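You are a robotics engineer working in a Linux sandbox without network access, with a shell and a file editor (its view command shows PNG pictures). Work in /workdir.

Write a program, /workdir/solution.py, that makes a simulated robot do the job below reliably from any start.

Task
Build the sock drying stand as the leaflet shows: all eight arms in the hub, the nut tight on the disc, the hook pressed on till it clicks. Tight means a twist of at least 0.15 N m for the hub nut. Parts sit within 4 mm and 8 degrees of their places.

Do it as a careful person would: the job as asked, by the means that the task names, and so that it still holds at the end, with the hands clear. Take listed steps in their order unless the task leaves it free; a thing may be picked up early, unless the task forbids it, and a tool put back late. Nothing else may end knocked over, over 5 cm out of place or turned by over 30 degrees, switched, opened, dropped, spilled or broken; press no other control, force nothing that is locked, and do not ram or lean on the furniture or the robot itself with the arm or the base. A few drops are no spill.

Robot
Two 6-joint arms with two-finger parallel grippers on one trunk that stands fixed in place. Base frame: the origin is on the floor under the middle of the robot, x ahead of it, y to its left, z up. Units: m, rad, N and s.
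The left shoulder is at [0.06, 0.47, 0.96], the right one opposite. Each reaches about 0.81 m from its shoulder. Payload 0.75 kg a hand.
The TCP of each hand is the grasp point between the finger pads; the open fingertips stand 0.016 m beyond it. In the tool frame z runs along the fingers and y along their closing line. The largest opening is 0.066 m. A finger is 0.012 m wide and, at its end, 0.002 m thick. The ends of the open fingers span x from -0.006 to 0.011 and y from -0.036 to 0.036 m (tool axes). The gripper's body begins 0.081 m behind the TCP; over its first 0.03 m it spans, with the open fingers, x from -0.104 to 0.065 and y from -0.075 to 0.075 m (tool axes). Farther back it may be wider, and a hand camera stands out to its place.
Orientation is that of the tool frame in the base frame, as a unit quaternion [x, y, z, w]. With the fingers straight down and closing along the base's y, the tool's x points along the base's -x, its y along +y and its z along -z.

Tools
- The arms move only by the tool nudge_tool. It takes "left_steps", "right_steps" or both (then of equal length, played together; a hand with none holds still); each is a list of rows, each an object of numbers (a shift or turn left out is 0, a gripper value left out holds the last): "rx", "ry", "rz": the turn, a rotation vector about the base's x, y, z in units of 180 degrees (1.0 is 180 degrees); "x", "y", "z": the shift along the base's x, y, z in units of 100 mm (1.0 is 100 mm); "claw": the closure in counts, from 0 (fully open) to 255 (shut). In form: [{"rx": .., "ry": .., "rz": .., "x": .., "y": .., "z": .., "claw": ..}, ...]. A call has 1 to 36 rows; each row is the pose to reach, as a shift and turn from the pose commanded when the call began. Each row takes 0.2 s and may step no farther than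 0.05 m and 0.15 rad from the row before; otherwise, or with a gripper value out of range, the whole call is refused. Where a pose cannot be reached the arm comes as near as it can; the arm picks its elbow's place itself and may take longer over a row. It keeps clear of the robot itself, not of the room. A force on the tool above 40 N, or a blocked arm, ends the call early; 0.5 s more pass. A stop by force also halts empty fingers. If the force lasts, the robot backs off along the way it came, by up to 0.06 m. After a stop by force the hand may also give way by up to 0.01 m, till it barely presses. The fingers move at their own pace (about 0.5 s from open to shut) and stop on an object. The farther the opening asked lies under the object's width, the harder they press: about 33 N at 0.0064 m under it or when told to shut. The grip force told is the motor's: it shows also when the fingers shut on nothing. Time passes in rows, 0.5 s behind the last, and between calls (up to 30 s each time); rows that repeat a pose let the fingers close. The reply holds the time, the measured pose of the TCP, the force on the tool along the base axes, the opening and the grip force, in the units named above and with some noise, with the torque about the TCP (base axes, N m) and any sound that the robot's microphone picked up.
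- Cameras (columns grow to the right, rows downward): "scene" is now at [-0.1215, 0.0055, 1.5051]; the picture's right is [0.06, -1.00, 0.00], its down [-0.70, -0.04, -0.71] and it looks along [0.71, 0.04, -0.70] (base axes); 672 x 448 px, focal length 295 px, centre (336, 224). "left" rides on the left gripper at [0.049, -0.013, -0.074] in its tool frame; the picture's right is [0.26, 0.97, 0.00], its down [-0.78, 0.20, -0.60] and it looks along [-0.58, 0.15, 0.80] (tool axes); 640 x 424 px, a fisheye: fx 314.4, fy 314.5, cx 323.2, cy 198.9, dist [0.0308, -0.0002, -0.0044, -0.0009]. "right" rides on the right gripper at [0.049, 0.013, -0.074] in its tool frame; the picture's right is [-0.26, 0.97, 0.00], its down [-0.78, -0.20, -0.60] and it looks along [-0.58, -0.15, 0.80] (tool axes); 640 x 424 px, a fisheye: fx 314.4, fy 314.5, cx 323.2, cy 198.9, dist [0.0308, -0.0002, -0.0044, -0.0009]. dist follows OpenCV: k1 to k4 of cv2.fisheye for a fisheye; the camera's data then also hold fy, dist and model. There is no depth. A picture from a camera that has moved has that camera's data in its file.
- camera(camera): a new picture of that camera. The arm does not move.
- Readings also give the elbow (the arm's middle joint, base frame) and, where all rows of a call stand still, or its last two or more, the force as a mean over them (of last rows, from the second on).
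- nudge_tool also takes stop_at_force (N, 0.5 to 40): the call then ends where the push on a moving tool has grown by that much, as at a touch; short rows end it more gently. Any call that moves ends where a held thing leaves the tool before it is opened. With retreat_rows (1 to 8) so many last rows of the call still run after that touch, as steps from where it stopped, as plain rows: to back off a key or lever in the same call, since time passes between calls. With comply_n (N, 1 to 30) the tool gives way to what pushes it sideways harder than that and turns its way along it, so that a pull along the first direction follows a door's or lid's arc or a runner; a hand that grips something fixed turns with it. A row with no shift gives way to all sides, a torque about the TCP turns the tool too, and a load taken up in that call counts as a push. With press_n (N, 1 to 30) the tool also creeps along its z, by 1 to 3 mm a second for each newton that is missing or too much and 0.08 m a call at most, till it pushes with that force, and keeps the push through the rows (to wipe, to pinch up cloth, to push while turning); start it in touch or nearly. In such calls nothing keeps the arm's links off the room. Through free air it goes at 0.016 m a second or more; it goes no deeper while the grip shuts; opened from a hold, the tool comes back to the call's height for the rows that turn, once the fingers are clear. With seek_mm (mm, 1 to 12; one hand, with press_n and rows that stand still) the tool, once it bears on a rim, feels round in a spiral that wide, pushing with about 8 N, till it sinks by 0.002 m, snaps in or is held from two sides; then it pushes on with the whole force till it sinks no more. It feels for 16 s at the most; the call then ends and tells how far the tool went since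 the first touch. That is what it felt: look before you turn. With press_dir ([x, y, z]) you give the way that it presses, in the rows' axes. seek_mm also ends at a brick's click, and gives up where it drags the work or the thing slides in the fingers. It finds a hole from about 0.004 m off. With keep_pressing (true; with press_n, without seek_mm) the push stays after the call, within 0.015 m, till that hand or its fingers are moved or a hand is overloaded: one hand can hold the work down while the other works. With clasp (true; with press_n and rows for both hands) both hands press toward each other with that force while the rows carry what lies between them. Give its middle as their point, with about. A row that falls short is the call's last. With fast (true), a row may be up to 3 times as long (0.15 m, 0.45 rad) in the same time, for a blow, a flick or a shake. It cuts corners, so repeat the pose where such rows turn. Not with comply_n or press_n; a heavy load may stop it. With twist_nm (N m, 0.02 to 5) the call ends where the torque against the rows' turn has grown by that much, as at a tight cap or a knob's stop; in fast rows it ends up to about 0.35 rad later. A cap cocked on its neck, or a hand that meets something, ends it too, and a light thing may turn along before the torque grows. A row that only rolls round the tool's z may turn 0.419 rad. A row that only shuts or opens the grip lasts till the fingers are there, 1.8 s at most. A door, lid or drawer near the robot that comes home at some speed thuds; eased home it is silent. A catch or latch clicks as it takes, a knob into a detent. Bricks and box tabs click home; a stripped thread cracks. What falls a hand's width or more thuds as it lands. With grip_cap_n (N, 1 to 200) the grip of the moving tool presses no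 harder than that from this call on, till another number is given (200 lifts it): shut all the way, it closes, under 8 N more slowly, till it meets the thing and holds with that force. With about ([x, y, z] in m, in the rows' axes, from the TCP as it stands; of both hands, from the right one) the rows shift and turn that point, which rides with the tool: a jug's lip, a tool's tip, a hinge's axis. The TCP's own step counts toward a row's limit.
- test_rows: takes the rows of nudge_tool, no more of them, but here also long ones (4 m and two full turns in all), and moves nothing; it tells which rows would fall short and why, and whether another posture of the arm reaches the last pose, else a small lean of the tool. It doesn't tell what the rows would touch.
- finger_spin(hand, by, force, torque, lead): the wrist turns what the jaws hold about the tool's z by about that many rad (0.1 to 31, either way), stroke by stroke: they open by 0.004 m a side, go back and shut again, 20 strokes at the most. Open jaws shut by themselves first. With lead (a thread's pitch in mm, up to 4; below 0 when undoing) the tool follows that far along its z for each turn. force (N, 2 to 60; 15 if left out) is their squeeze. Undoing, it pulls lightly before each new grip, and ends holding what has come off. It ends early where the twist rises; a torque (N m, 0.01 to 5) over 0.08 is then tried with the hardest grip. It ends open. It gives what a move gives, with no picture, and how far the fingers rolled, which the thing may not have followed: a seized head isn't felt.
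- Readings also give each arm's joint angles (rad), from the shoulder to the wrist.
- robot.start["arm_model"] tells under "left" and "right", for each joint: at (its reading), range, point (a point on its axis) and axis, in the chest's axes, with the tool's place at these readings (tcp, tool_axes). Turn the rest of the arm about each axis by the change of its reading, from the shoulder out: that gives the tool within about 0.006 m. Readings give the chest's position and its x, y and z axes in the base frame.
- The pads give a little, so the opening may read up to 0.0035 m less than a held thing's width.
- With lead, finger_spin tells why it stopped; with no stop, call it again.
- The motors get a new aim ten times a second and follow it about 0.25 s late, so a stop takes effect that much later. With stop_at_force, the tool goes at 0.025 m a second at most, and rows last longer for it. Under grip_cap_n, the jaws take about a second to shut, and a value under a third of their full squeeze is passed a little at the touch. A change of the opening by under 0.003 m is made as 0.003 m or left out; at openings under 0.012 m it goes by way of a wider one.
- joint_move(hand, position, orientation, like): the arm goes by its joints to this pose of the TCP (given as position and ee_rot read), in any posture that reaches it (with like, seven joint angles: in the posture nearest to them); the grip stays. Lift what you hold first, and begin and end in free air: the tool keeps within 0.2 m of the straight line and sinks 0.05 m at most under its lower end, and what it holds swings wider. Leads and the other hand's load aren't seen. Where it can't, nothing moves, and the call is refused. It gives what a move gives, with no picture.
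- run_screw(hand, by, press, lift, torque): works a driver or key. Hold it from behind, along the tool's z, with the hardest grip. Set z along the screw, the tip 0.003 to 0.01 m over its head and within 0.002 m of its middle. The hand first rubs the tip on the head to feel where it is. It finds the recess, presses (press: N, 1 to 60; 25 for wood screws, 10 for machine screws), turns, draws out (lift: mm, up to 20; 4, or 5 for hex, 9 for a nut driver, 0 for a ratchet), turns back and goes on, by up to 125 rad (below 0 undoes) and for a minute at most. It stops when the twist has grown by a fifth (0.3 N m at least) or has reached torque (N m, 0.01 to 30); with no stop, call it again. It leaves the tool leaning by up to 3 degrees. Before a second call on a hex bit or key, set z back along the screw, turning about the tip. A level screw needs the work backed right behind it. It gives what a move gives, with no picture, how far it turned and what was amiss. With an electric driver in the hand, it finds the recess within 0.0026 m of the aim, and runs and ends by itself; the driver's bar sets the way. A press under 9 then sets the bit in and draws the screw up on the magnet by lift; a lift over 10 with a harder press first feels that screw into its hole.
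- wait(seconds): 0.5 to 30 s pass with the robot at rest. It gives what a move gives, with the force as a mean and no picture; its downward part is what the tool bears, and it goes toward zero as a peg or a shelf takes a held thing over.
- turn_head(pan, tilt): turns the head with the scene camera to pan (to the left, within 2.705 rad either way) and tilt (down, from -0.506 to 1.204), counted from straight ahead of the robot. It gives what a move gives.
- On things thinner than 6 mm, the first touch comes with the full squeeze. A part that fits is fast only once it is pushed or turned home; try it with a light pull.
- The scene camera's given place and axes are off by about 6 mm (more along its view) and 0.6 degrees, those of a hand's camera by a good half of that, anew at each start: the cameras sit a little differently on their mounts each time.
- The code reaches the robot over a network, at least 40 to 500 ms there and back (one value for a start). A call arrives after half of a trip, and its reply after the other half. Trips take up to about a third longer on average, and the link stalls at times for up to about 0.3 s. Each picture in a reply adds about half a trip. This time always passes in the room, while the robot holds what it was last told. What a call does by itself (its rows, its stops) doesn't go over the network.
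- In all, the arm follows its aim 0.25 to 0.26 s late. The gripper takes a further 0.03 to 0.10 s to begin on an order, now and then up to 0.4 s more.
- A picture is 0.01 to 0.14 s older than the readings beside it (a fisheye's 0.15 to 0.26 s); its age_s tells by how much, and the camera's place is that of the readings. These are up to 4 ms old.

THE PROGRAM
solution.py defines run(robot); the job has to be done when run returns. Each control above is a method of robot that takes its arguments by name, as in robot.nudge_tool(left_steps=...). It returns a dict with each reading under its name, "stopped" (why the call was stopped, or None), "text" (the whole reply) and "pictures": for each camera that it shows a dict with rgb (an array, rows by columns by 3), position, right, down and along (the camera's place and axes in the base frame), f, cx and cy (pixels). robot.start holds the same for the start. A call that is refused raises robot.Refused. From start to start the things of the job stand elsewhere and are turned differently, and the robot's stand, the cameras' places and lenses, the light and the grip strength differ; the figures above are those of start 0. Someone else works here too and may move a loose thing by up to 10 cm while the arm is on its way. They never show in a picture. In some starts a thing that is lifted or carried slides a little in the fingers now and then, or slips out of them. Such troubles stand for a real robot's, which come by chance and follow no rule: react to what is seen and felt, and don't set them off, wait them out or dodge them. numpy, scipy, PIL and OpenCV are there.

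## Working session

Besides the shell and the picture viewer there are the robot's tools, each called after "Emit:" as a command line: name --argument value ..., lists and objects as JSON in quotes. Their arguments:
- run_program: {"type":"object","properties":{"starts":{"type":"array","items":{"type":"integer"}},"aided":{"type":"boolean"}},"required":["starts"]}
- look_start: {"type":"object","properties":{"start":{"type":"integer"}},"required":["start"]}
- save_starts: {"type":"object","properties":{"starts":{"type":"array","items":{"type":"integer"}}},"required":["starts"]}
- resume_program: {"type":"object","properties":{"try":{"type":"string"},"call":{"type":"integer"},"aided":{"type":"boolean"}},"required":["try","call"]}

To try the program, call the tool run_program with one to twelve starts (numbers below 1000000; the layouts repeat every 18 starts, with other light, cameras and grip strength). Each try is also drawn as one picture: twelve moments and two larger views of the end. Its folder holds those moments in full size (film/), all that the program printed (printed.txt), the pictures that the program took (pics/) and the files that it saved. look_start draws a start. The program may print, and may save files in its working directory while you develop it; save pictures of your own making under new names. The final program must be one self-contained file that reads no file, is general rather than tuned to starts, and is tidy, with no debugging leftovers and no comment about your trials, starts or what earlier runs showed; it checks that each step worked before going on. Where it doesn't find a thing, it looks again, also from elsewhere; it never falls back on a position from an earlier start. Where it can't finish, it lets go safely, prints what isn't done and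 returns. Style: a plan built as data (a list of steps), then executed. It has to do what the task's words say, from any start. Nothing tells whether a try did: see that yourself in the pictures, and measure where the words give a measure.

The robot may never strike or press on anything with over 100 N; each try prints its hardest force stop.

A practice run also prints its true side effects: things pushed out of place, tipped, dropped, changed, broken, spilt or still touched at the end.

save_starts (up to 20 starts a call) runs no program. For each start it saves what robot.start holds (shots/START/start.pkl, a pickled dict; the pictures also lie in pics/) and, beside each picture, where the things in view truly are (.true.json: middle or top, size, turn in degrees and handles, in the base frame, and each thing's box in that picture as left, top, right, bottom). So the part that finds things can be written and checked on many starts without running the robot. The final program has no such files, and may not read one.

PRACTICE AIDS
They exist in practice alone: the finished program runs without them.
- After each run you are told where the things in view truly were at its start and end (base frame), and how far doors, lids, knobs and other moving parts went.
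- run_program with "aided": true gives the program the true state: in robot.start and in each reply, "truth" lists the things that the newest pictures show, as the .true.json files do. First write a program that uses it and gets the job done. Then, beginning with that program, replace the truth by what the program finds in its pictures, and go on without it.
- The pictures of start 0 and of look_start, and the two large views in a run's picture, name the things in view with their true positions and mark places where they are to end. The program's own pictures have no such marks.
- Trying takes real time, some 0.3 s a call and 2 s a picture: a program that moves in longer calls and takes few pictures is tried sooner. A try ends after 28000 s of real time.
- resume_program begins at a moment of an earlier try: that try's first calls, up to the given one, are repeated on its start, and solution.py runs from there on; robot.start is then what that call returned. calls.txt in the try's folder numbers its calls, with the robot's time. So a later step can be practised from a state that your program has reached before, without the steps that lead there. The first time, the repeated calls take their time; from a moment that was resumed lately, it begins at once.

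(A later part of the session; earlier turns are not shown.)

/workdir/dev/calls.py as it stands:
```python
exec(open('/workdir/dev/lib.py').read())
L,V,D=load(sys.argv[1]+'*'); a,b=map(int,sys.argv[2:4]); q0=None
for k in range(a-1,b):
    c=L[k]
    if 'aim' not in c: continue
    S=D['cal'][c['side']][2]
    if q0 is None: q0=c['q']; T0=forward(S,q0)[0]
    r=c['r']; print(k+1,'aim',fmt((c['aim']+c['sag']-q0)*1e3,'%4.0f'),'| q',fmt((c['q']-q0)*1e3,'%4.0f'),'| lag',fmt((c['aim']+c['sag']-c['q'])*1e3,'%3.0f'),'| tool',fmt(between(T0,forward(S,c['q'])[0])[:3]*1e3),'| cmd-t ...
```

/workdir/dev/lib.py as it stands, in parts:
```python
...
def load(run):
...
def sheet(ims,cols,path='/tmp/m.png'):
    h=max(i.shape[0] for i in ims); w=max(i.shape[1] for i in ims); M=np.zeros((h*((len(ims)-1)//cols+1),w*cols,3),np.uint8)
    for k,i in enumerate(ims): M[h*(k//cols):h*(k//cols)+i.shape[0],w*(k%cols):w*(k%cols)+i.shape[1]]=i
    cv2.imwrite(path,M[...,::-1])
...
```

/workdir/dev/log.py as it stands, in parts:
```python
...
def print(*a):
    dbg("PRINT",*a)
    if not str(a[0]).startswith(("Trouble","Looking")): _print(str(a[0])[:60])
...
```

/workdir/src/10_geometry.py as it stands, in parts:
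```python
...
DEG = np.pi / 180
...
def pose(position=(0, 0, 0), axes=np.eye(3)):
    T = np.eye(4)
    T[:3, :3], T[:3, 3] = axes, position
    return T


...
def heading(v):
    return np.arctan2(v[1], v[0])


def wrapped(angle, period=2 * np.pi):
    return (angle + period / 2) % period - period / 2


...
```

```bash
cd /workdir && cat src/50_robot.py; python3 dev/calls.py 029_start14 143 152
```

```text
# ---------------------------------------------------------------- the robot

OPEN = 0.066
STIFFNESS = np.array([100.0, 260, 260, 40, 80, 28])
IDLE_FRICTION = np.array([0.42, 0.4, 0.5, 0.09, 0.18, 0.12])
LOAD_FRICTION = np.array([0, 0.57, 0.55, 0, 0.1, 0])


class Arm:
    """One arm. Joint angles and tool poses are the true ones, as far as the calibration knows them."""

    def __init__(self, rig, side):
        self.rig, self.side = rig, side
        start = rig.readings
        model = start["arm_model"][side]
        self.sign = np.array([1 if axis == "y" else np.sign(model["axis"][0][2]) for axis, _ in CHAIN])
        self.limits = np.delete(model["range"], 2, 0) + [0.04, -0.04]
        self.limits[2, 0], self.limits[4, 0] = 0.38, 0.25
        self.shoulder_read = pose(np.round(np.add(start["chest position"], model["point"][1]), 2))
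        self.mount_read = inverse(self.tool_read()) @ View(side, start["pictures"][side]).read
        self.aim = self.offset = np.zeros(6)
        self.calibrate(np.zeros(18))
        self.way, self.trim = np.zeros(6), np.zeros(6)
        self.in_step = self.by_joints = False
        self.held = self.hold = None

    def calibrate(self, errors):
        self.aim, self.offset = self.aim + errors[:6] - self.offset, errors[:6]
        self.mount = nudged(self.mount_read, errors[6:12])
        self.shoulder = nudged(self.shoulder_read, errors[12:])

    def reading(self, name):
        return np.array(self.rig.readings[f"{self.side}_{name}"], float)

    def tool_read(self):
        return pose(self.reading("position"), Rotation.from_quat(self.reading("ee_rot")).as_matrix())

    def joints(self):
        """The joint angles, made finer by the reading of the tool's position."""
        q = np.delete(self.reading("joint angles"), 2) * self.sign
        where = forward(self.shoulder_read, q)[0][:3, 3]
        J = jacobian(self.shoulder_read, q, where)[:3]
        return q + J.T @ np.linalg.solve(J @ J.T + 0.02 * np.eye(3), self.reading("position") - where) + self.offset

    def tool(self, q=None):
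        return forward(self.shoulder, self.joints() if q is None else q)[0]

    def opening(self):
        return float(self.reading("gripper_width"))

    def bears(self):
        return self.reading("ft_force")[2] > 9

    def solve(self, T):
        """Joint angles for a tool pose, or None where it is out of reach or near a singular posture."""
        q = backward(self.shoulder, T)
        return q if self.margin(q) >= 0 else None

    def reach(self, T):
        q = self.solve(T)
        if q is None:
            raise Failure(f"the {self.side} arm cannot reach there")
        return q

    def margin(self, q):
        """How far the nearest joint is from its limit."""
        return np.minimum(q - self.offset - self.limits[:, 0], self.limits[:, 1] - q + self.offset).min(-1)

    def strain(self, T):
        """How awkward tool poses are for the arm: about 0 if easy, 1 near a limit or stretched, infinite beyond."""
        q = backward(self.shoulder, T)
        margin = self.margin(q)
        return np.where(margin > 0.04, np.exp((0.1 - margin) / 0.12) + 2 * np.maximum(1.25 - q[..., 2], 0) ** 2, np.inf)

    def sag(self, q):
        """How far each joint comes to rest from its aim under the arm's own weight."""
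        T, points, _ = forward(self.shoulder, q)
        weights = ((points[4], 3.2, 3), (apply(T, [0, 0, -0.1]), 5.8, 5))
        torque = sum(-weight * jacobian(self.shoulder, q, point)[2] * (np.arange(6) < bearers)
                     for point, weight, bearers in weights)
        return torque / STIFFNESS

    def flex(self, q, force):
        """How far each joint's aim has to lie beyond it for the tool to exert this force."""
        return force @ jacobian(self.shoulder, q, self.tool(q)[:3, 3])[:3] / STIFFNESS

    def dead_band(self, q):
        """How far each joint trails its aim through friction, which grows with the load."""
        return IDLE_FRICTION / STIFFNESS + LOAD_FRICTION * np.abs(self.sag(q))

    def bodies(self, q=None, opening=None):
        """The fingers, the palm, the forearm and the upper arm."""
        q = self.joints() if q is None else q
        T, points, _ = forward(self.shoulder, q)
        upper = self.shoulder @ turn("z", q[0]) @ turn("y", q[1])
        forearm = pose(points[4], (upper @ turn("y", q[2]))[:3, :3])
        hand = hand_bodies(T, self.opening() if opening is None else opening)
        return hand + [(FOREARM_LINK, forearm), (UPPER_LINK, upper)]

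    def hop(self, aim):
        """Sets the aim by the joints, which is more exact than rows are."""
        T = forward(self.shoulder_read, aim - self.offset)[0]
        reply = self.rig.call("joint_move", hand=self.side, position=T[:3, 3].tolist(),
                              orientation=Rotation.from_matrix(T[:3, :3]).as_quat().tolist(),
                              like=np.insert((aim - self.offset) * self.sign, 2, 0).tolist())
        self.aim, self.in_step, self.by_joints = aim, True, True
        if reply["stopped"]:
            self.lose_step()
            raise Stopped(reply["stopped"])

    def jump(self, q):
        self.hop(q - self.sag(q))

    def play(self, aims, speed=0.2, opening=None, **options):
        """Moves the aim through these joint angles. Returns the last reply."""
        path = [self.aim]
        for aim in aims:
            start = path[-1]
            for count in itertools.count(int(np.abs(aim - start).max() / 0.2) + 1):
                piece = np.linspace(start, aim, count + 1)
                tools = [self.tool(q) for q in piece]
                steps = np.array([between(a, b) for a, b in zip(tools, tools[1:])]).reshape(-1, 2, 3)
                if np.all(np.linalg.norm(steps, axis=2) <= [0.2 * speed, 0.145]):
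                    break
            path.extend(piece[1:])
        path += path[-1:] * np.searchsorted([0.003, 0.015], np.linalg.norm(steps[-1], axis=1) @ [1, 0.1])
        for first in range(1, len(path), 36):
            begin = forward(self.shoulder_read, self.aim - self.offset)[0]
            steps = [between(begin, forward(self.shoulder_read, q - self.offset)[0]) for q in path[first:first + 36]]
            rows = [dict(zip(("x", "y", "z", "rx", "ry", "rz"), np.r_[s[:3] * 10, s[3:] / np.pi].tolist()))
                    for s in steps]
            if opening is not None:
                rows[0]["claw"] = round(255 * (1 - min(opening, OPEN) / OPEN))
            reply = self.rig.call("nudge_tool", **{self.side + "_steps": rows}, **options)
            self.aim, self.by_joints = path[first + len(rows) - 1], False
            if reply["stopped"] or any(words in reply["text"] for words in ("out of reach", "would meet")):
                self.lose_step()
                raise Stopped(reply["stopped"] or f"the {self.side} arm fell short")
        return reply

    def lose_step(self):
        """After a stop the robot aims at where it stood, which is known only roughly."""
        self.aim, self.in_step, self.by_joints = self.joints(), False, False

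    def aims(self, path, force=None):
        """The aims that draw the joints along this path against friction and weight, and add a force at the tool."""
        aims, last = [], self.joints()
        for q in path:
            moves = np.abs(q - last) > 0.0012
            self.way, last = np.where(moves, np.sign(q - last), self.way), np.where(moves, q, last)
            aims.append(q - self.sag(q) + self.way * self.dead_band(q) + self.trim)
            if force is not None:
                aims[-1] += self.flex(q, force)
        return aims

    def straight(self, T):
        """Joint angles along the straight line to a tool pose."""
        start = self.tool()
        step = between(start, T)
        count = int(max(np.linalg.norm(step[:3]) / 0.02, np.linalg.norm(step[3:]) / 0.12)) + 1
        return [self.reach(nudged(start, step * (k + 1) / count)) for k in range(count)]

    def glide(self, T, speed=0.12, force=None, **options):
        return self.play(self.aims(self.straight(T), force), speed, **options)

    def press(self, T, push, speed):
        """Goes straight to a pose and then bears down on what is there."""
        path = self.straight(T)
        return self.play(self.aims(path) + self.aims(path[-1:], -push * UP), speed)

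    def settle(self, T, slack, point=(0, 0, 0), tries=6):
        """Brings a point of the tool within slack (sideways, in height, in turn) of its place at T.

        Where the tool comes down on something, it stays just over that."""
        trim = self.trim
        if not self.by_joints:
            self.hop(*self.aims([self.reach(T)]))
        for _ in range(tries):
            miss = between(self.tool() @ pose(point), T @ pose(point)) / np.repeat(slack, [2, 1, 3])
            if max(np.linalg.norm(miss[:2]), abs(miss[2]), np.linalg.norm(miss[3:])) < 1 or self.bears():
                break
            self.correct(T, slack, point)
        if self.bears():
            self.trim = trim
            self.hop(*self.aims([self.reach(shift(z=1.5 * MM) @ self.tool())]))
            dbg('      touched', self.reading('ft_force'))
        else:
            self.take_trim()
        dbg('      settled', _, fmt(between(self.tool() @ pose(point), T @ pose(point)) * 1e3), '| trim', fmt(self.trim * 1e3, '%.0f'))

    def take_trim(self):
        """Notes how far the aim lies from where weight and friction alone would put it."""
        q = self.joints()
        self.trim = self.aim - (q - self.sag(q) + self.way * self.dead_band(q))
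        self.trim /= max(1, np.abs(self.trim).max() / 0.05)

    def correct(self, T, slack, point):
        """One small move toward T: the one with the least expected miss, as a joint that turns back lands less surely."""
        q, scale, options = self.joints(), 1 / np.repeat(slack, [2, 1, 3]), []
        here = self.tool(q) @ pose(point)
        miss, J = scale * between(here, T @ pose(point)), scale[:, None] * jacobian(self.shoulder, q, here[:3, 3])
        for used in itertools.product((0, 1), repeat=3):
            free = J * (used + (1, 1, 1))
            move = np.linalg.solve(free.T @ free + 10 * np.eye(6), free.T @ miss)
            scatter = np.where(move * self.way < 0, 0.3 * self.dead_band(q), 0.0007) * (move != 0)
            options.append((np.sum((J @ move - miss) ** 2) + np.sum((J * scatter) ** 2), move))
        self.take_trim()
        self.hop(*self.aims([q + min(options, key=lambda option: option[0])[1]]))

    def relax(self, opening=None):
        """Takes all strain out of the arm where it stands."""
        self.way = np.zeros(6)
        self.play(self.aims([self.joints()]), opening=opening)

    def grip(self, opening, **options):
        self.play([self.aim], opening=opening, **options)


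class Rig:
    """The robot: its latest readings, its two arms and its cameras."""

    def __init__(self, robot):
        self.robot, self.readings = robot, robot.start
        self.arms = {side: Arm(self, side) for side in ("left", "right")}
        self.head_mount, self.sounds = np.eye(4), ""

    def call(self, name, **arguments):
        try:
            reply = getattr(self.robot, name)(**arguments)
        except self.robot.Refused as refusal:
            raise Failure(f"{name} was refused: {refusal}") from refusal
        if "left_position" in reply:
            self.readings = reply
        self.sounds += str(reply.get("heard", ""))
        return reply

    def camera_pose(self, view):
        if view.camera == "scene":
            return view.read @ self.head_mount
        arm = self.arms[view.camera]
        return arm.tool(view.joints + arm.offset) @ arm.mount

    def look(self, camera):
        view = View(camera, self.call("camera", camera=camera)["pictures"][camera])
        for arm in self.arms.values():
            q = arm.joints()
            if arm.side == camera:
                exact = backward(arm.shoulder_read, view.read @ inverse(arm.mount_read))
                if np.abs(exact + arm.offset - q).max() < 0.05:
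                    q = exact + arm.offset
                view.joints, view.tool = q - arm.offset, arm.tool(q)
                view.screens += [(shape, T, 0.8 * MM) for shape, T in hand_bodies(view.tool, arm.opening() + 3.6 * MM)[:2]]
            else:
                view.screens += [(shape, T, 2 * MM) for shape, T in arm.bodies(q, arm.opening() + 4 * MM)]
        view.pose = self.camera_pose(view)
        return view

    def calibrate(self, views):
        """Finds the joints' offsets and how the arms and cameras sit, from pictures of a room at rest."""
        def camera_poses(errors):
            self.head_mount = nudged(np.eye(4), errors[:6])
            for arm, own in zip(self.arms.values(), errors[6:].reshape(2, -1)):
                arm.calibrate(own)
            return [self.camera_pose(view) for view in views]

        spread = np.repeat([8 * MM, 0.01] + [0.02, 0.04, 3 * MM, 0.006, 2 * MM, 0.005] * 2, 3)
        errors, agreeing = bundle_adjust(feature_tracks(views), camera_poses, spread)
        for view, T in zip(views, camera_poses(errors)):
            moved = T @ inverse(view.pose)
            view.screens = [(shape, moved @ U, margin) for shape, U, margin in view.screens]
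            view.pose = T
        return agreeing


143 aim    5    9    2   -2    1   -4 | q    0    0    0    0    0    0 | lag   5   9   2  -2   1  -4 | tool   0.0   0.0   0.0 | cmd-tool -3.3  0.2 -3.0 F 2 -1 2
144 aim    5    9    2   -2    1   -4 | q   -0    3    0   -0    3   -1 | lag   6   6   2  -2  -2  -3 | tool  -1.0  -0.3  -0.7 | cmd-tool -2.3  0.5 -2.3 F -1 -0 2
145 aim    2 -103   -5  -43  106   89 | q    2 -115  -12  -38  109   89 | lag  -0  12   6  -6  -4   0 | tool  -1.7  -0.3  45.1 | cmd-tool -3.0 -2.2 -5.4 F 0 -0 0
146 aim    2 -115  -12  -38  109   89 | q    2 -115  -12  -38  109   89 | lag  -0  -0  -0   0   0   0 | tool  -1.7  -0.3  45.1 | cmd-tool  0.0  0.0  0.1 F 1 0 1
147 aim    2 -115  -12  -38  109   89 | q    2 -115  -12  -38  109   89 | lag  -0  -0  -0   0   0   0 | tool  -1.7  -0.3  45.1 | cmd-tool  0.0  0.0  0.1 F 1 0 0
148 aim  893 -326 -660 -1290  130 -2675 | q  889 -317 -650 -1290  133 -2673 | lag   4  -9 -10   0  -3  -2 | tool   5.1 201.5 301.2 | cmd-tool -1.5  1.5  7.8 F 2 4 -3
150 aim -1946  211 -303 1409  555 -2124 | q -1946  216 -305 1394  562 -2123 | lag   0  -4   2  16  -7  -1 | tool -77.8 229.4 206.6 | cmd-tool -1.3 -2.4  2.3 F 0 7 3
```

```bash
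cd /workdir && cat dev/fits.py dev/lib.py dev/log.py dev/go.py dev/resume.py; cat src/18_parts.py
```

```text
# fits.py RUN size_mm kind local_z(mm or x,y,z) view...   overlays all stored fits
exec(open('/workdir/dev/lib.py').read())
L,V,D=load(sys.argv[1]+'*'); KINDS={k.name:k for k in list(globals().values()) if isinstance(k,Kind)}
size=float(sys.argv[2])*MM; p=np.array(eval(sys.argv[4]) if ',' in sys.argv[4] else (0,0,float(sys.argv[4])))*MM; ims=[]
for n in map(int,sys.argv[5:]):
    v=V[n]; F={k:v.pose@T for k,T,m in v.fits}
    if sys.argv[3] not in F: ims.append(cv2.resize(v.rgb,(400,265))); continue
    im,pr=crop(v,apply(F[sys.argv[3]],p),size,400)
    for k,T in F.items():
        P=Probe(KINDS[k].shape,T,v,[(KINDS[j].shape,U,0) for j,U in F.items() if j!=k],4)
        if P.count:
            for q,h in zip(pr(P.points),P.match(np.zeros(6),1.0)[0]): cv2.circle(im,tuple(int(x) for x in np.clip(q,-1e4,1e4)*16),16,(0,0,255) if h>0.3 else (255,0,0),-1,cv2.LINE_AA,4)
    cv2.putText(im,f'{n}{v.camera[0]}',(5,20),0,0.6,(255,0,255),1); ims.append(im)
sheet(ims,min(4,len(ims)))
import glob,pickle,time,sys,json,os
for _f in sorted(glob.glob('/workdir/src/*.py')): exec(compile(open(_f).read(),_f,'exec'))
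np.set_printoptions(precision=4, suppress=True, linewidth=180)
fmt=lambda v,k='%5.1f':' '.join(k%x for x in np.ravel(v))
def load(run):
    d=pickle.load(open(sorted(glob.glob(f'/workdir/runs/{run}/log.pkl'))[0],'rb')); V=[]
    for x in d['views']:
        v=View.__new__(View); v.__dict__.update(x); v.rgb=cv2.imdecode(np.frombuffer(x['rgb'],np.uint8),1); v.screens=[]; v.stray=0.002 if v.camera=='scene' else 0.0005
        for side,(T,w) in zip(('left','right'),v.hands):
            if side==v.camera:
                v.tool=v.pose@inverse(d['dump']['cal'][side][1]); v.screens+=[(s,U,0.0008) for s,U in hand_bodies(v.tool,w)[:2]]
            else: v.screens+=[(s,U,0.002) for s,U in hand_bodies(T,w)]
        V.append(v)
    return d['log'],V,d['dump']
def sheet(ims,cols,path='/tmp/m.png'):
    h=max(i.shape[0] for i in ims); w=max(i.shape[1] for i in ims); M=np.zeros((h*((len(ims)-1)//cols+1),w*cols,3),np.uint8)
    for k,i in enumerate(ims): M[h*(k//cols):h*(k//cols)+i.shape[0],w*(k%cols):w*(k%cols)+i.shape[1]]=i
    cv2.imwrite(path,M[...,::-1])
def crop(v,p,size,out=480,up=UP):
    """pinhole look-at crop of width size (m) at point p; returns image and projector"""
    eye=v.pose[:3,3]; z=unit(p-eye); d=np.linalg.norm(p-eye)
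    if abs(z@up)>0.995: up=-v.pose[:3,1]
    x=unit(np.cross(z,up)); y=np.cross(z,x)
    g=(np.arange(out)-(out-1)/2)/out*size
    P=p+g[None,:,None]*x+g[:,None,None]*y
    uv=v.project(P).astype(np.float32)
    im=cv2.remap(v.rgb,uv[...,0],uv[...,1],cv2.INTER_CUBIC)
    def pr(Q):
        L=(Q-eye)@np.c_[x,y,z]; return L[...,:2]/L[...,2:]*d/size*out+(out-1)/2
    return im,pr
def tr(V,name,i=0,k=31): return ([t for t in V[k].truth if t['name']==name] or [t for v in V for t in v.truth or [] if t['name']==name])[i]
def tp(t): return pose([*t['centre'][:2],t['foot_top_z'][0]])@turn('z',t['yaw']*DEG)
def load_old(run):
    d=pickle.load(open(f'/workdir/runs/{run}/log.pkl','rb'))
    class R: start=d[0][2]; Refused=KeyError
    rig=Rig(R); V=[]
    if '17' in run:
        rig.arms['left'].calibrate(np.r_[32,-11,2.5,-60,41,15,-0.9,1.8,-2.4,7,-1,0,np.zeros(6)]*1e-3)
        rig.arms['right'].calibrate(np.r_[-2,-6,2,39,-25,-39,-3.8,0.1,4.2,3,3,-1,np.zeros(6)]*1e-3)
    for name,kw,rep,_ in d[1:]:
        if name=='camera':
            R.camera=lambda camera,rep=rep: rep
            v=rig.look(kw['camera']); v.truth=rep.get('truth'); v.n=len(V); v.hands=[(a.tool(),a.opening()) for a in rig.arms.values()]; V.append(v)
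        elif 'left_position' in rep: rig.readings=rep
    return V
def overlay(v,shape,T,size=None,out=400,p=None,screens=(),label=''):
    c,r=shape.ball; p=apply(T,c) if p is None else p
    im,pr=crop(v,p,size or 2.2*r,out); P=Probe(shape,T,v,screens,4)
    if P.count:
        h,_=P.match(np.zeros(6),1.0)
        for q,hh in zip(pr(P.points),h): cv2.circle(im,tuple(int(x) for x in q*16),16,(0,0,255) if hh>0.3 else (255,0,0),-1,cv2.LINE_AA,4)
    cv2.putText(im,f'{v.n}{v.camera[0]} {label}',(5,20),0,0.6,(255,0,255),1); return im
def measure(build,par,free,sets,rounds=6,stray=0.0007):
    """sets: list of [T, views]"""
    par=dict(par)
    for it in range(rounds):
        S=build(**par); Ds=[build(**{**par,k:par[k]+1e-4}).edges for k in free]; n=len(free); blur=[2,1.5,1.2,1,0.8,0.8,0.8,0.8][it]
        H=np.eye(n)/3.0**2; g=np.zeros(n); back=[]
        for s in sets:
            T,views=s[:2]; m=6+3*len(views); A=np.zeros((n+m,n+m)); b=np.zeros(n+m)
            A[n:,n:]=np.diag(np.r_[[0.01]*3,[0.05]*3,[stray]*(m-6)]**-2.)
            if len(s)==2: s.append(np.zeros((len(views),6)))
            b[n+6:]=-s[2][:,:3].ravel()/stray**2
            for k,v in enumerate(views):
                Tk=nudged(T,s[2][k]); P=Probe(S,Tk,v,(),8)
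                if not P.count: continue
                h,miss=P.match(np.zeros(6),blur); eye=apply(inverse(Tk),v.pose[:3,3]); J=np.zeros((P.count,n+m)); o=outline(S.edges[P.samples],eye)
                for j,E in enumerate(Ds): J[:,j]=np.sum((outline(E[P.samples],eye)-o)@T[:3,:3].T*P.by_step[:,:3],1)*1e4
                J[:,n:n+6]=P.by_step; J[:,n+6+3*k:n+9+3*k]=P.by_step[:,:3]; w=P.weight*h/(h+0.25)/blur**2
                A+=J.T*w@J; b+=J.T*w@miss
            L=np.linalg.inv(A[n:,n:]); H+=A[:n,:n]-A[:n,n:]@L@A[n:,:n]; g+=b[:n]-A[:n,n:]@L@b[n:]; back.append((L@b[n:],L@A[n:,:n]))
        d=np.linalg.solve(H,g)
        for k,x in zip(free,d): par[k]+=x
        for s,(u,W) in zip(sets,back):
            e=u-W@d; s[0]=nudged(s[0],e[:6]); s[2][:,:3]+=e[6:].reshape(-1,3)
    print('  '+'  '.join(f'{k}={par[k]:.2f}±{e:.2f}' for k,e in zip(free,np.sqrt(np.diag(np.linalg.inv(H))))))
    return par
def near(V,p,dmax=0.25):
    return sorted([v for v in V if np.linalg.norm(p-v.pose[:3,3])<dmax and v.shows(v.project(p),25) and not hidden(p[None],v.pose[:3,3],v.screens,0.004)[0]],key=lambda v:np.linalg.norm(p-v.pose[:3,3]))
import copy
def seen_from(v,T):
    w,back=copy.copy(v),inverse(T); w.pose=back@v.pose; w.screens=[(s,back@U,m) for s,U,m in v.screens]; return w
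View.seen_from=seen_from
def dbg(*a):
    if VERBOSE: print(*a)
VERBOSE=True
def note(*a): return ''
def plot(sets,title='',size=(400,300),lines=False):
    im=np.full((size[1],size[0],3),255,np.uint8); A=np.vstack([np.c_[x,y] for x,y in sets if len(x)]); lo,hi=A.min(0),A.max(0); pad=(hi-lo)*0.08+1e-9; lo-=pad; hi+=pad
    P=lambda x,y:(int((x-lo[0])/(hi[0]-lo[0])*size[0]),int((hi[1]-y)/(hi[1]-lo[1])*size[1]))
    for d in (0,1):
        st=10**np.floor(np.log10((hi[d]-lo[d])/4)); st*=5 if (hi[d]-lo[d])/st>20 else 2 if (hi[d]-lo[d])/st>9 else 1
        for v in np.arange(np.ceil(lo[d]/st),hi[d]/st)*st:
            a,b=(P(v,lo[1]),P(v,hi[1])) if d==0 else (P(lo[0],v),P(hi[0],v)); cv2.line(im,a,b,(220,220,220)); cv2.putText(im,'%g'%round(v,6),(a[0]+1,a[1]-3),0,0.35,(0,0,0))
    for (x,y),c in zip(sets,itertools.cycle([(255,0,0),(0,150,0),(0,0,255),(200,150,0),(200,0,200),(0,170,170),(0,0,0),(130,130,130)])):
        for p in zip(x,y): cv2.circle(im,P(*p),2,c,-1)
        if lines: cv2.polylines(im,[np.array([P(*p) for p in zip(x,y)])],False,c)
    cv2.putText(im,title,(40,14),0,0.5,(0,0,0)); return im
def world(run,mark='end',call=None):
    d=pickle.load(open(sorted(glob.glob(f'/workdir/runs/{run}*/log.pkl'))[0],'rb')); S=d['dump']['marks'][mark]
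    class R: start=S['start']; Refused=KeyError
    w=Builder(R); w.rig.readings=S['readings']; w.rig.head_mount=S['head']; b=w.bench; b.height,b.rim=S['height'],S['rim']; b.table_edge=Shape([],S['edge'].astype(float))
    for t,e in zip(b.things,S['things']): t.__dict__.update(e); t.holder={'foot':FOOT,'arm board':RACK,'hub board':BOARD}.get(e['holder']) if 'holder' in e else FOOT if e['fitted'] or t.kind is FOOT else RACK if t.kind is PEG_ARM else None
    for a,e in zip(w.arms,S['arms']): a.__dict__.update(e); a.held=None if e['held'] is None else b.things[e['held']]
    if call: w.rig.readings=next(c['r'] for c in d['log'][call-1::-1] if 'left_position' in c['r'])
    return w
import pickle, time, traceback, base64, zlib
np.set_printoptions(precision=4, suppress=True, linewidth=200, legacy='1.25')
fmt=lambda v,k='%5.1f':' '.join(k%x for x in np.ravel(v))
LOG=[]; TXT=[]; VIEWS=[]; DUMP={'marks':{}}; CLOCK=[0]; RESUME=None
def dbg(*a): TXT.append(f'[{len(LOG)} v{len(VIEWS)-1} {CLOCK[0]:.0f}s] '+' '.join(str(x) for x in a))
def note(views,kind,found):
    for k,v in enumerate(views): v.fits.append((kind.name,inverse(v.pose)@(found.pose if found.strays is None else pose(found.strays[k])@found.pose),found.merit))
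    return ''
_print=print
def print(*a):
    dbg("PRINT",*a)
    if not str(a[0]).startswith(("Trouble","Looking")): _print(str(a[0])[:60])
_call=Rig.call
def _logged(self,name,**kw):
    try: r=_call(self,name,**kw)
    except Failure: LOG.append(dict(name=name,kw=kw,r={})); raise
    LOG.append(dict(name=name,kw=kw,r={k:v for k,v in r.items() if k!='pictures'})); CLOCK[0]=r.get('clock',CLOCK[0])
    if r.get('truth'): DUMP['truth']=r['truth']
    ex=[l for l in r['text'].split('\n') if not l.startswith(('left_','right_','chest','head','clock','taken','stops so')) and 'allow' not in l]
    if ex: dbg('   TEXT',str(ex)[:300])
    return r
Rig.call=_logged
_look=Rig.look
def _looked(self,c):
    v=_look(self,c); v.truth=LOG[-1]['r'].get('truth'); v.call=len(LOG); v.n=len(VIEWS); v.fits=[]; v.hands=[(a.tool(),a.opening()) for a in self.arms.values()]; VIEWS.append(v)
    for old in VIEWS[-60:-59]: old.__dict__.pop('slopes',None)
    return v
Rig.look=_looked
_play=Arm.play
def _played(self,*a,**k):
    try: return _play(self,*a,**k)
    finally:
        if LOG: LOG[-1].update(side=self.side,aim=self.aim.copy(),q=self.joints(),sag=self.sag(self.joints()),way=self.way.copy())
Arm.play=_played
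_hop=Arm.hop
def _hopped(self,*a,**k):
    try: return _hop(self,*a,**k)
    finally: LOG[-1].update(side=self.side,aim=self.aim.copy(),q=self.joints(),sag=self.sag(self.joints()),way=self.way.copy())
Arm.hop=_hopped
_init=Mover.__init__
def _inited(self,robot):
    global W
    W=self
    if RESUME is None: DUMP['start']={k:(v if k!='pictures' else {c:{**p,'rgb':np.zeros((1,1,3))} for c,p in v.items()}) for k,v in robot.start.items()}; return _init(self,robot)
    S=pickle.loads(zlib.decompress(base64.b64decode(RESUME))); DUMP['start']=S['start']; DUMP['base']=0
    class R: start=S['start']
    _init(self,R); self.rig.robot=robot; restore(self,S)
    if 'left_position' in robot.start: self.rig.readings=robot.start
Mover.__init__=_inited
def restore(w,S):
    w.rig.readings=S['readings']; w.rig.head_mount=S['head']; b=w.bench; b.height,b.rim=S['height'],S['rim']; b.table_edge=Shape([],S['edge'].astype(float))
    for t,d in zip(b.things,S['things']): t.__dict__.update(d); t.holder={'foot':FOOT,'arm board':RACK,'hub board':BOARD}.get(d['holder']) if 'holder' in d else FOOT if d['fitted'] or t.kind is FOOT else RACK if t.kind is PEG_ARM else None
    for a,d in zip(w.arms,S['arms']): a.__dict__.update(d); a.held=None if d['held'] is None else b.things[d['held']]
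def mark(name):
    b=W.bench; dbg('MARK',name)
    if b.rim is None: return
    DUMP['marks'][name]=pickle.loads(pickle.dumps(dict(call=len(LOG),start=DUMP['start'],readings={k:v for k,v in W.rig.readings.items() if k not in('pictures','truth')},head=W.rig.head_mount,height=b.height,rim=b.rim,edge=b.table_edge.edges[::2].astype(np.float16),
        things=[{k:v.name if isinstance(v,Kind) else v for k,v in t.__dict__.items() if k!='kind'} for t in b.things],
        arms=[{**{k:v for k,v in a.__dict__.items() if k not in('rig','limits')},'held':a.held and b.things.index(a.held)} for a in W.arms])))
def save():
    open('dbg.txt','w').write('\n'.join(TXT)+'\n')
    DUMP['cal']={a.side:(a.offset,a.mount,a.shoulder) for a in W.arms}
    vs=[{k:x for k,x in v.__dict__.items() if k in ('camera','rgb','focal','centre','fisheye','read','pose','joints','tool','truth','call','n','hands','fits')} for v in VIEWS]
    for v in vs: v['rgb']=cv2.imencode('.jpg',v['rgb'],[cv2.IMWRITE_JPEG_QUALITY,97,cv2.IMWRITE_JPEG_SAMPLING_FACTOR,cv2.IMWRITE_JPEG_SAMPLING_FACTOR_444])[1].tobytes()
    pickle.dump(dict(log=LOG,views=vs,dump=DUMP),open('log.pkl','wb'))
def truth(*names):
    for t in DUMP.get('truth',[]):
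        if any(n in t['name'] for n in names) and t['foot_top_z'][1]>0.85 or t['name'] in names: dbg('   TRUTH',t['name'],t['centre'],t['yaw'],t['tilt'],t['foot_top_z'])
experiment=globals().get('run')
def run(robot):
    t0=time.time()
    try: experiment(robot)
    except BaseException: dbg(traceback.format_exc()); _print(traceback.format_exc()[-120:])
    finally: mark('end'); dbg('cpu',time.process_time(),'wall',time.time()-t0); save()
if RESUME:
    _k=[''.join(s[0].split()[:1+s[0].startswith('arm')]) for s in PLAN]
    if FROM.startswith('fail'):
        _i=_k.index(AT); _s=PLAN[_i]; _first=[1]
        def _f(w,*a):
            if _first: _first.pop(); raise Failure('resumed')
            _s[1](w,*a)
        PLAN[:]=[(_s[0],_f,*_s[2:])]+PLAN[_i+1:]
    else: PLAN[:]=PLAN[_k.index(FROM)+1:]
if globals().get('UNTIL'): PLAN[:]=PLAN[:[''.join(s[0].split()[:1+s[0].startswith('arm')]) for s in PLAN].index(UNTIL)+1]
import sys,pickle,zlib,base64,glob,os
run,name=sys.argv[1:3]; d=sorted(glob.glob(f'/workdir/runs/{run}*'))[0]
P=pickle.load(open(d+'/log.pkl','rb')); S=P['dump']['marks'][name]
base=int(open(d+'/calls.txt').read().strip().split('\n')[-1].split()[0])-len(P['log'])
open('/workdir/dev/state.py','w').write('RESUME=%r\nFROM=%r\n'%(base64.b64encode(zlib.compress(pickle.dumps(S))).decode(),name)); print(os.path.basename(d),'call',S['call']+base)
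# ---------------------------------------------------------------- the things of the job

@dataclasses.dataclass(eq=False)
class Kind:
    """A kind of thing: its shape, how many turns about its z look alike (0: all), and how it may lie."""
    name: str
    shape: Shape
    sides: int
    tilts: tuple = (0,)
    teal: bool = False

    def rests(self):
        """Its poses at rest on the plane z = 0, with its middle over the origin."""
        turned = [turn("x", tilt * DEG) @ pose(-self.shape.ball[0]) for tilt in self.tilts]
        return [shift(z=-apply(T, self.shape.cloud)[:, 2].min()) @ T for T in turned]


def square(half, z):
    return rectangle(-half, half, -half, half, z)


def around(shape, count):
    return joined(shape.at(turn("z", 2 * np.pi * k / count)) for k in range(count))


def cone(radius0, z0, radius1, z1):
    return Shape([np.vstack([circle(radius0, z0, 20), circle(radius1, z1, 20)]) * MM]) + loop(circle(radius1, z1))


def plate(corners, half_width):
    """A flat piece in the plane y = 0, from its corners (x, z)."""
    return prism(*(np.insert(np.array(corners, float), 1, y, 1) for y in (-half_width, half_width)))


def lobes(z):
    return circle(1, z, 32) * np.c_[np.tile([[15.4], [14.9], [14.4], [14.9]], (8, 2)), np.ones(32)]


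def peg(x):
    return plate([(x - 4.2, -48), (x + 4.2, -48), (x + 7.6, -6), (x - 7.6, -6)], 3.9)


BOW = [[15 * np.cos(a), 0, 42 + 15 * np.sin(a)] for a in np.linspace(-43, 188, 13) * DEG]
BAR = plate([(-4.9, 0), (126.5, 3.4), (126.5, 13.6), (-4.9, 13.6)], 3.95) + block(-4.4, 4.4, -3.3, 3.3, -17, 0)
HUB_SOCKET = Shape([np.vstack([square(8, 1), square(8, 2)]) * MM]) + loop(square(8.1, 0))

FOOT = Kind("foot", drum(75.3, 0, 9.5) + cone(75.3, 9.5, 71.4, 16) + drum(20, 16, 61) + loop(square(8.05, 61)), 4)
POLE = Kind("pole", prism(square(6.3, 0), square(7.9, 2.5)) + block(-7.9, 7.9, -7.9, 7.9, 2.5, 147.5)
            + prism(square(7.9, 147.5), square(6.3, 150)), 4, (0, 90))
HUB = Kind("hub", drum(19, 0, 38) + drum(29, 38, 61.4) + drum(11, 61.4, 75) + drum(3.8, 75, 96.3) + HUB_SOCKET
           + around(loop(rectangle(14.75, 24.05, -3.7, 3.7, 61.4)), 8), 4, (0, 76, 90))
PEG_ARM = Kind("arm", BAR + peg(56) + peg(114.3), 1, (90, -90), teal=True)
DISC = Kind("disc", drum(26.9, 0.3, 9.6) + loop(circle(4.5, 0.3)) + loop(circle(4.5, 9.6)), 0)
NUT = Kind("nut", drum(11, 0, 5.5) + Shape([np.vstack([circle(15, 5.5, 8), circle(15, 14.3, 8), circle(11, 16, 8)]) * MM])
           + loop(lobes(5.5)) + loop(lobes(14.3)) + line([[0, 0, 5.5], [0, 0, 14.3]], 15.1)
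           + drum(10.9, 16, 18.8) + drum(3.3, 18.8, 28.2), 8, (0, 90, 132), teal=True)
HOOK = Kind("hook", Shape(drum(9, 0, 17).hulls) + line([[0, 0, 0.5], [0, 0, 16]], 9, 1) + loop(circle(8.9, 0))
            + loop(circle(3.9, 0)) + wire(np.array([[0, 0, 18], [0, 0, 25]] + BOW), 2.88), 1, (98, -98, 0))
RACK = Kind("arm board", block(-90, 90, -140, 140, 0, 6) + block(-77.5, -53.5, -138, 138, 6, 62)
            + block(14, 24, -139, 139, 6, 62), 1)
BOARD = Kind("hub board", block(-85, 85, -125, 125, 0, 8) + drum(18, 8, 28).at(shift(0.045, 0.09))
             + drum(3, 8, 16).at(shift(-0.045, -0.085)), 1)
LEAFLET = Kind("leaflet", plate([(-96, 0), (45, 265), (47, 0)], 210), 1)

RACK_SLOTS = [shift(-0.0653, 0.036 * (k - 3.5), 0.062) for k in range(8)]
CUP = shift(0.045, 0.09, 0.008)
```

```bash
cd /workdir && cat > /tmp/a.py <<'E'
exec(open('/workdir/dev/lib.py').read())
L,V,D=load('029_start14')
for i in range(143,160):
    c=L[i]; print(i+1,c['name'],c['r'].get('right_gripper_width'),c['r'].get('right_grip_force'),c['r'].get('heard'),[r.get('claw') for r in c['kw'].get('right_steps',[])][:2])
sheet([cv2.resize(V[n].rgb,(480,318)) for n in (43,44,45,46,56,62)],3)
for run in ('028_start2','029_start1','029_start2'):
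  L,V,D=load(run)
  for i,c in enumerate(L):
    if c['r'].get('stopped'):
        print(run,i+1,c['r']['stopped'][:60],[(L[j]['name'][:5],L[j]['r'].get('right_gripper_width'),L[j]['r'].get('left_gripper_width'),L[j]['r'].get('heard')) for j in range(i-1,i+4)])
E
python3 /tmp/a.py
```

```text
144 nudge_tool 0.0568 32.8 None [255]
145 nudge_tool 0.0072 32.9 None [None, None]
146 joint_move 0.0072 33.6 None []
147 nudge_tool 0.0072 33.2 None [255]
148 nudge_tool 0.0072 32.9 None [None, None]
149 nudge_tool 0.0072 33.0 None []
150 nudge_tool 0.0072 33.1 None []
151 camera None None None []
152 nudge_tool 0.0072 33.0 None []
153 nudge_tool 0.0072 32.7 None []
154 nudge_tool 0.0072 33.5 None [None, None]
155 nudge_tool 0.0072 32.8 None [None, None]
156 nudge_tool 0.0072 33.2 None []
157 camera None None None []
158 camera None None None []
159 nudge_tool 0.0072 33.1 None [255]
160 nudge_tool 0.0072 33.0 None []
028_start2 141 stopped in row 5 (right hand): the held thing left the tool; [('nudge', 0.057, 0.0656, None), ('nudge', 0.0, 0.0656, None), ('joint', 0.0, 0.0656, None), ('nudge', 0.0, 0.0656, None), ('nudge', 0.066, 0.0656, None)]
029_start1 278 stopped in row 5 (left hand): the held thing left the tool;  [('nudge', 0.066, 0.0069, None), ('nudge', 0.066, 0.0, None), ('joint', 0.066, 0.0, None), ('nudge', 0.066, 0.0, None), ('nudge', 0.066, 0.0657, None)]
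029_start2 346 stopped in row 8 (left hand): the held thing left the tool;  [('nudge', 0.066, 0.0068, None), ('nudge', 0.066, 0.0, None), ('joint', 0.066, 0.0, None), ('nudge', 0.066, 0.0, None), ('nudge', 0.066, 0.066, None)]
```

View /tmp/m.png

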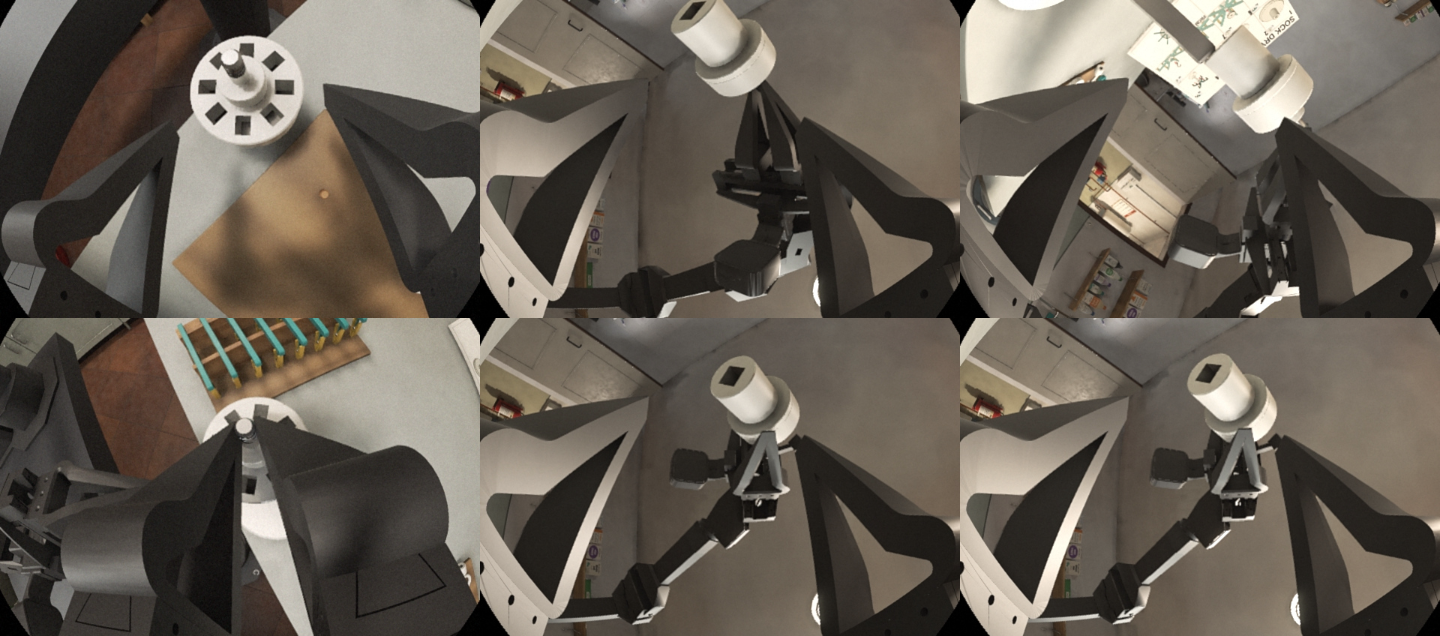

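```bash
cd /workdir && cat src/35_fitting.py; cat > /tmp/a.py <<'E'
exec(open('/workdir/dev/lib.py').read())
for run,rng in (('029_start4',range(38,60)),('029_start14',range(41,68))):
  L,V,D=load(run)
  for n in rng:
    v=V[n]; out=[]
    for k,T,m in v.fits:
        t=[t for t in v.truth or [] if t['name']==k]
        T=v.pose@T
        if t: out.append('%s m%.2f est %.1f true %.1f d %.1f'%(k,m,heading(T[:3,0])/DEG,t[0]['yaw'],wrapped(heading(T[:3,0])-t[0]['yaw']*DEG,np.pi/2)/DEG))
    if out: print(run,n,v.camera[0],' | '.join(out))
E
python3 /tmp/a.py
```

```text
# ---------------------------------------------------------------- fitting shapes to pictures

FAINT = 0.016


def outline(edges, eye):
    """Where the edge samples lie for an eye at this place."""
    centre, direction, radius = edges[:, :3], edges[:, 3:6], edges[:, 6:]
    sight = np.cross(direction, np.cross(eye - centre, direction))
    sine = np.minimum(np.abs(radius) / (np.linalg.norm(sight, axis=1, keepdims=True) + 1e-9), 1)
    return centre + radius * np.sqrt(1 - sine ** 2) * np.cross(direction, unit(sight)) + abs(radius) * sine * unit(sight)


class Probe:
    """The edges that one view shows near the edges of a shape, up to reach pixels to either side."""

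    def __init__(self, shape, T, view, screens, reach, stride=1):
        eye = view.pose[:3, 3]
        own_eye = apply(inverse(T), eye)
        local = outline(shape.edges[::stride], own_eye)
        points, direction = apply(T, local), shape.edges[::stride, 3:6] @ T[:3, :3].T
        seen = view.shows(view.project(points)) & (np.abs(np.sum(unit(points - eye) * direction, 1)) < 0.97)
        seen[seen] = ~shape.blocks(local[seen], own_eye, -0.15 * MM)
        seen[seen] = ~hidden(points[seen], eye, view.screens + list(screens))
        self.samples, self.points, self.count = stride * np.flatnonzero(seen), points[seen], seen.sum()
        if not self.count:
            return
        self.pixels = view.project(self.points)
        by_shift = (view.project(self.points[:, None] + 1e-5 * np.eye(3)) - self.pixels[:, None]) * 1e5
        along = np.einsum("ni,nij->nj", direction[seen], by_shift)
        self.weight = np.minimum(np.linalg.norm(along, axis=1) * 2 * MM / 5, 1)
        self.normal = unit(along)[:, ::-1] * [1, -1]
        across = np.einsum("nij,nj->ni", by_shift, self.normal)
        self.by_step = np.c_[across, np.cross(self.points - T[:3, 3], across)]
        self.roughness = 0.5 * MM * np.linalg.norm(across, axis=1)
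        self.sight = unit(self.points.mean(0) - eye)

        offsets = np.arange(-reach - 1, reach + 2)
        track = self.pixels[:, None] + offsets[:, None] * self.normal[:, None]
        x, y = view.slopes_at(track)
        nx, ny = self.normal.T[..., None, None].astype(np.float32)
        rise, skew = np.sqrt(((x * nx + y * ny) ** 2).mean(2)), ((y * nx - x * ny) ** 2).mean(2)
        before, here, after = rise[:, :-2], rise[:, 1:-1], rise[:, 2:]
        power = np.maximum(here ** 2 - 4 * skew[:, 1:-1], 0) * ((here > before) & (here >= after))
        self.strength = power / (power + FAINT ** 2) * (0.7 + 0.3 * np.tanh(here / (6 * FAINT)))
        bend = np.minimum(before + after - 2 * here, -1e-6)
        self.place = offsets[1:-1] + np.clip((before - after) / (2 * bend), -0.5, 0.5)
        self.reach = reach

    def match(self, step, blur):
        """For the shape moved by this step: how well each sample lies on an edge, and how far that is."""
        miss = self.place - (self.by_step @ step)[:, None]
        pull = self.strength * np.exp(-0.5 * (miss / blur) ** 2)
        return pull.max(1), (pull * miss).sum(1) / (pull.sum(1) + 1e-9)

    def rate(self, steps, blur):
        """The same, roughly, for many steps at once."""
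        nearness = np.exp(-0.5 * (np.arange(-3 * blur, 3 * blur + 1) / blur) ** 2)
        spread = np.minimum(cv2.filter2D(self.strength, -1, nearness[None], borderType=cv2.BORDER_CONSTANT), 0.9)
        column = np.clip(np.rint(self.by_step @ steps.T).astype(int) + self.reach + 1, 0, 2 * self.reach + 2)
        return self.weight @ np.take_along_axis(np.pad(spread, ((0, 0), (1, 1))), column, 1)


@dataclasses.dataclass
class Fit:
    pose: np.ndarray
    quality: float = 0.0
    support: float = 0.0
    covariance: np.ndarray = None
    strays: np.ndarray = None

    @property
    def merit(self):
        """The share of its edges that were found, marked down where they are few."""
        return self.quality * self.support / (self.support + 8)


def refine(shape, T, views, screens, expected, stiffness, rounds):
    """Draws a shape onto the nearest edges.

    Each camera may stray a little from its place, and more along its sight, as apparent size tells little."""
    strays = np.zeros((len(views), 6))
    for blurs in rounds:
        probes = [Probe(shape, nudged(T, own), view, screens, int(3 * blurs[0] + 2))
                  for view, own in zip(views, strays)]
        step, moves = np.zeros(6), np.zeros_like(strays)
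        for blur in blurs:
            normal, pull = stiffness.copy(), stiffness @ (between(T, expected) - step)
            support, total, own_terms = 0.0, 1e-9, []
            for k, probe in enumerate(probes):
                if not probe.count:
                    continue
                hold, miss = probe.match(step + moves[k], blur)
                weight = probe.weight * hold / (hold + 0.25) / (blur ** 2 + probe.roughness ** 2)
                H, g = weight * probe.by_step.T @ probe.by_step, weight * probe.by_step.T @ miss
                growth = np.abs(probe.by_step[:, :3] @ probe.sight)
                lengthwise = probe.sight * min(0.4 * (weight @ growth) / (weight @ growth ** 2 + 1e-9), 0.008)
                tether = np.linalg.inv(views[k].stray ** 2 * np.eye(3) + np.outer(lengthwise, lengthwise))
                loose = np.linalg.inv(H[:3, :3] + tether)
                own_pull = g[:3] - tether @ (strays[k] + moves[k])[:3]
                normal += H - H[:, :3] @ loose @ H[:3]
                pull += g - H[:, :3] @ loose @ own_pull
                own_terms.append((k, loose @ own_pull, loose @ H[:3]))
                support, total = support + probe.weight @ hold, total + probe.weight.sum()
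            change = np.linalg.solve(normal, pull)
            step += change
            for k, free, tied in own_terms:
                moves[k, :3] += free - tied @ change
        T, strays = nudged(T, step), strays + moves
    sideways = [np.cross(probe.sight, np.cross(own[:3], probe.sight)) if probe.count else np.zeros(3)
                for probe, own in zip(probes, strays)]
    return Fit(T, support / total, support, np.linalg.inv(normal), np.array(sideways))


def ranked(shape, poses, views, screens=()):
    """The poses, those first at which the views show the most edges near the shape's."""
    def rating(T):
        probes = [Probe(shape, T, view, screens, 6, stride=3) for view in views]
        return sum(probe.weight @ (probe.match(np.zeros(6), 2)[0] - 0.15) for probe in probes if probe.count)

    return sorted(poses, key=rating, reverse=True)


def fit(shape, T, spread, views, screens=(), frame=None, tries=4):
    """The pose near T at which the shape's edges best match the views.

    spread tells how far it may shift and turn along the axes of the frame; without one, about its middle."""
    frame = pose(apply(T, shape.ball[0])) if frame is None else frame
    axes = frame[:3, :3]
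    factor = np.block([[axes, cross_matrices(frame[:3, 3] - T[:3, 3]) @ axes], [0 * axes, axes]]) * spread
    stiffness = np.linalg.inv(factor @ factor.T)
    draws = np.random.default_rng(0).normal(size=(1500, 6))
    steps, rating, moves = draws @ factor.T, np.zeros(len(draws)), []
    for view in views:
        first = Probe(shape, T, view, screens, 1, stride=3)
        if first.count > 5:
            moves.append(first.by_step[::max(1, first.count // 12)] @ steps.T)
            size = np.sqrt(np.mean(moves[-1] ** 2))
            probe = Probe(shape, T, view, screens, int(min(3 * size + 3, 60)), stride=3)
            rating += probe.rate(steps, int(np.clip(size / 4, 2, 4)))
    if not moves:
        return Fit(T)
    moves, starts = np.vstack(moves), [T]
    for _ in range(tries - 1):
        best = rating.argmax()
        if rating[best] > 0:
            starts.append(nudged(T, steps[best]))
            rating[np.mean((moves - moves[:, [best]]) ** 2, 0) < 3.0 ** 2] = 0
    rough = [refine(shape, start, views, screens, T, stiffness, [(3, 3, 2, 2), (2, 1.4, 1, 1)])
             for start in starts]
    best = max(rough, key=lambda f: f.support * f.quality - 0.2 * between(T, f.pose) @ stiffness @ between(T, f.pose))
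    return refine(shape, best.pose, views, screens, T, stiffness, [(1.6, 1.3, 1, 0.8, 0.8, 0.8)])
```

```bash
cd /workdir && cat > /tmp/a.py <<'E'
exec(open('/workdir/dev/lib.py').read())
L,V,D=load('029_start4')
print([(v.n,len(v.truth or [])) for v in V][25:50]); print(D.get('truth',[None])[0]); print(D['start'].keys())
E
python3 /tmp/a.py; ls runs/029_start4* ; cat runs/029_start4*/*.txt | grep -v '^\[' | grep -iv 'nudge_tool\|joint_move\|camera' | cut -c1-300 | head -30
```

```text
[(25, 14), (26, 15), (27, 15), (28, 15), (29, 15), (30, 15), (31, 16), (32, 16), (33, 15), (34, 16), (35, 16), (36, 16), (37, 16), (38, 16), (39, 15), (40, 15), (41, 15), (42, 15), (43, 16), (44, 16), (45, 16), (46, 16), (47, 16), (48, 15), (49, 16)]
{'name': 'sock stand foot', 'centre': [0.37, 0.061, 0.767], 'size': [0.147, 0.147, 0.061], 'yaw': 99.0, 'tilt': 0, 'foot_top_z': [0.737, 0.798]}
dict_keys(['stopped', 'text', 'clock', 'left_position', 'left_ee_rot', 'left_ft_force', 'left_wrist_torque', 'left_gripper_width', 'left_grip_force', 'left_joint angles', 'left_elbow', 'right_position', 'right_ee_rot', 'right_ft_force', 'right_wrist_torque', 'right_gripper_width', 'right_grip_force', 'right_joint angles', 'right_elbow', 'chest position', 'chest axes', 'head pan, tilt', 'truth', 'pictures', 'arm_model'])
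calls.txt
dbg.txt
film
film.png
log.pkl
pics
printed.txt
solution.py
5 10.0 s turn_head
7 11.8 s turn_head
9 13.4 s turn_head
Not done: hub onto the pole; arm 1 into the hub; arm 2 into 
```

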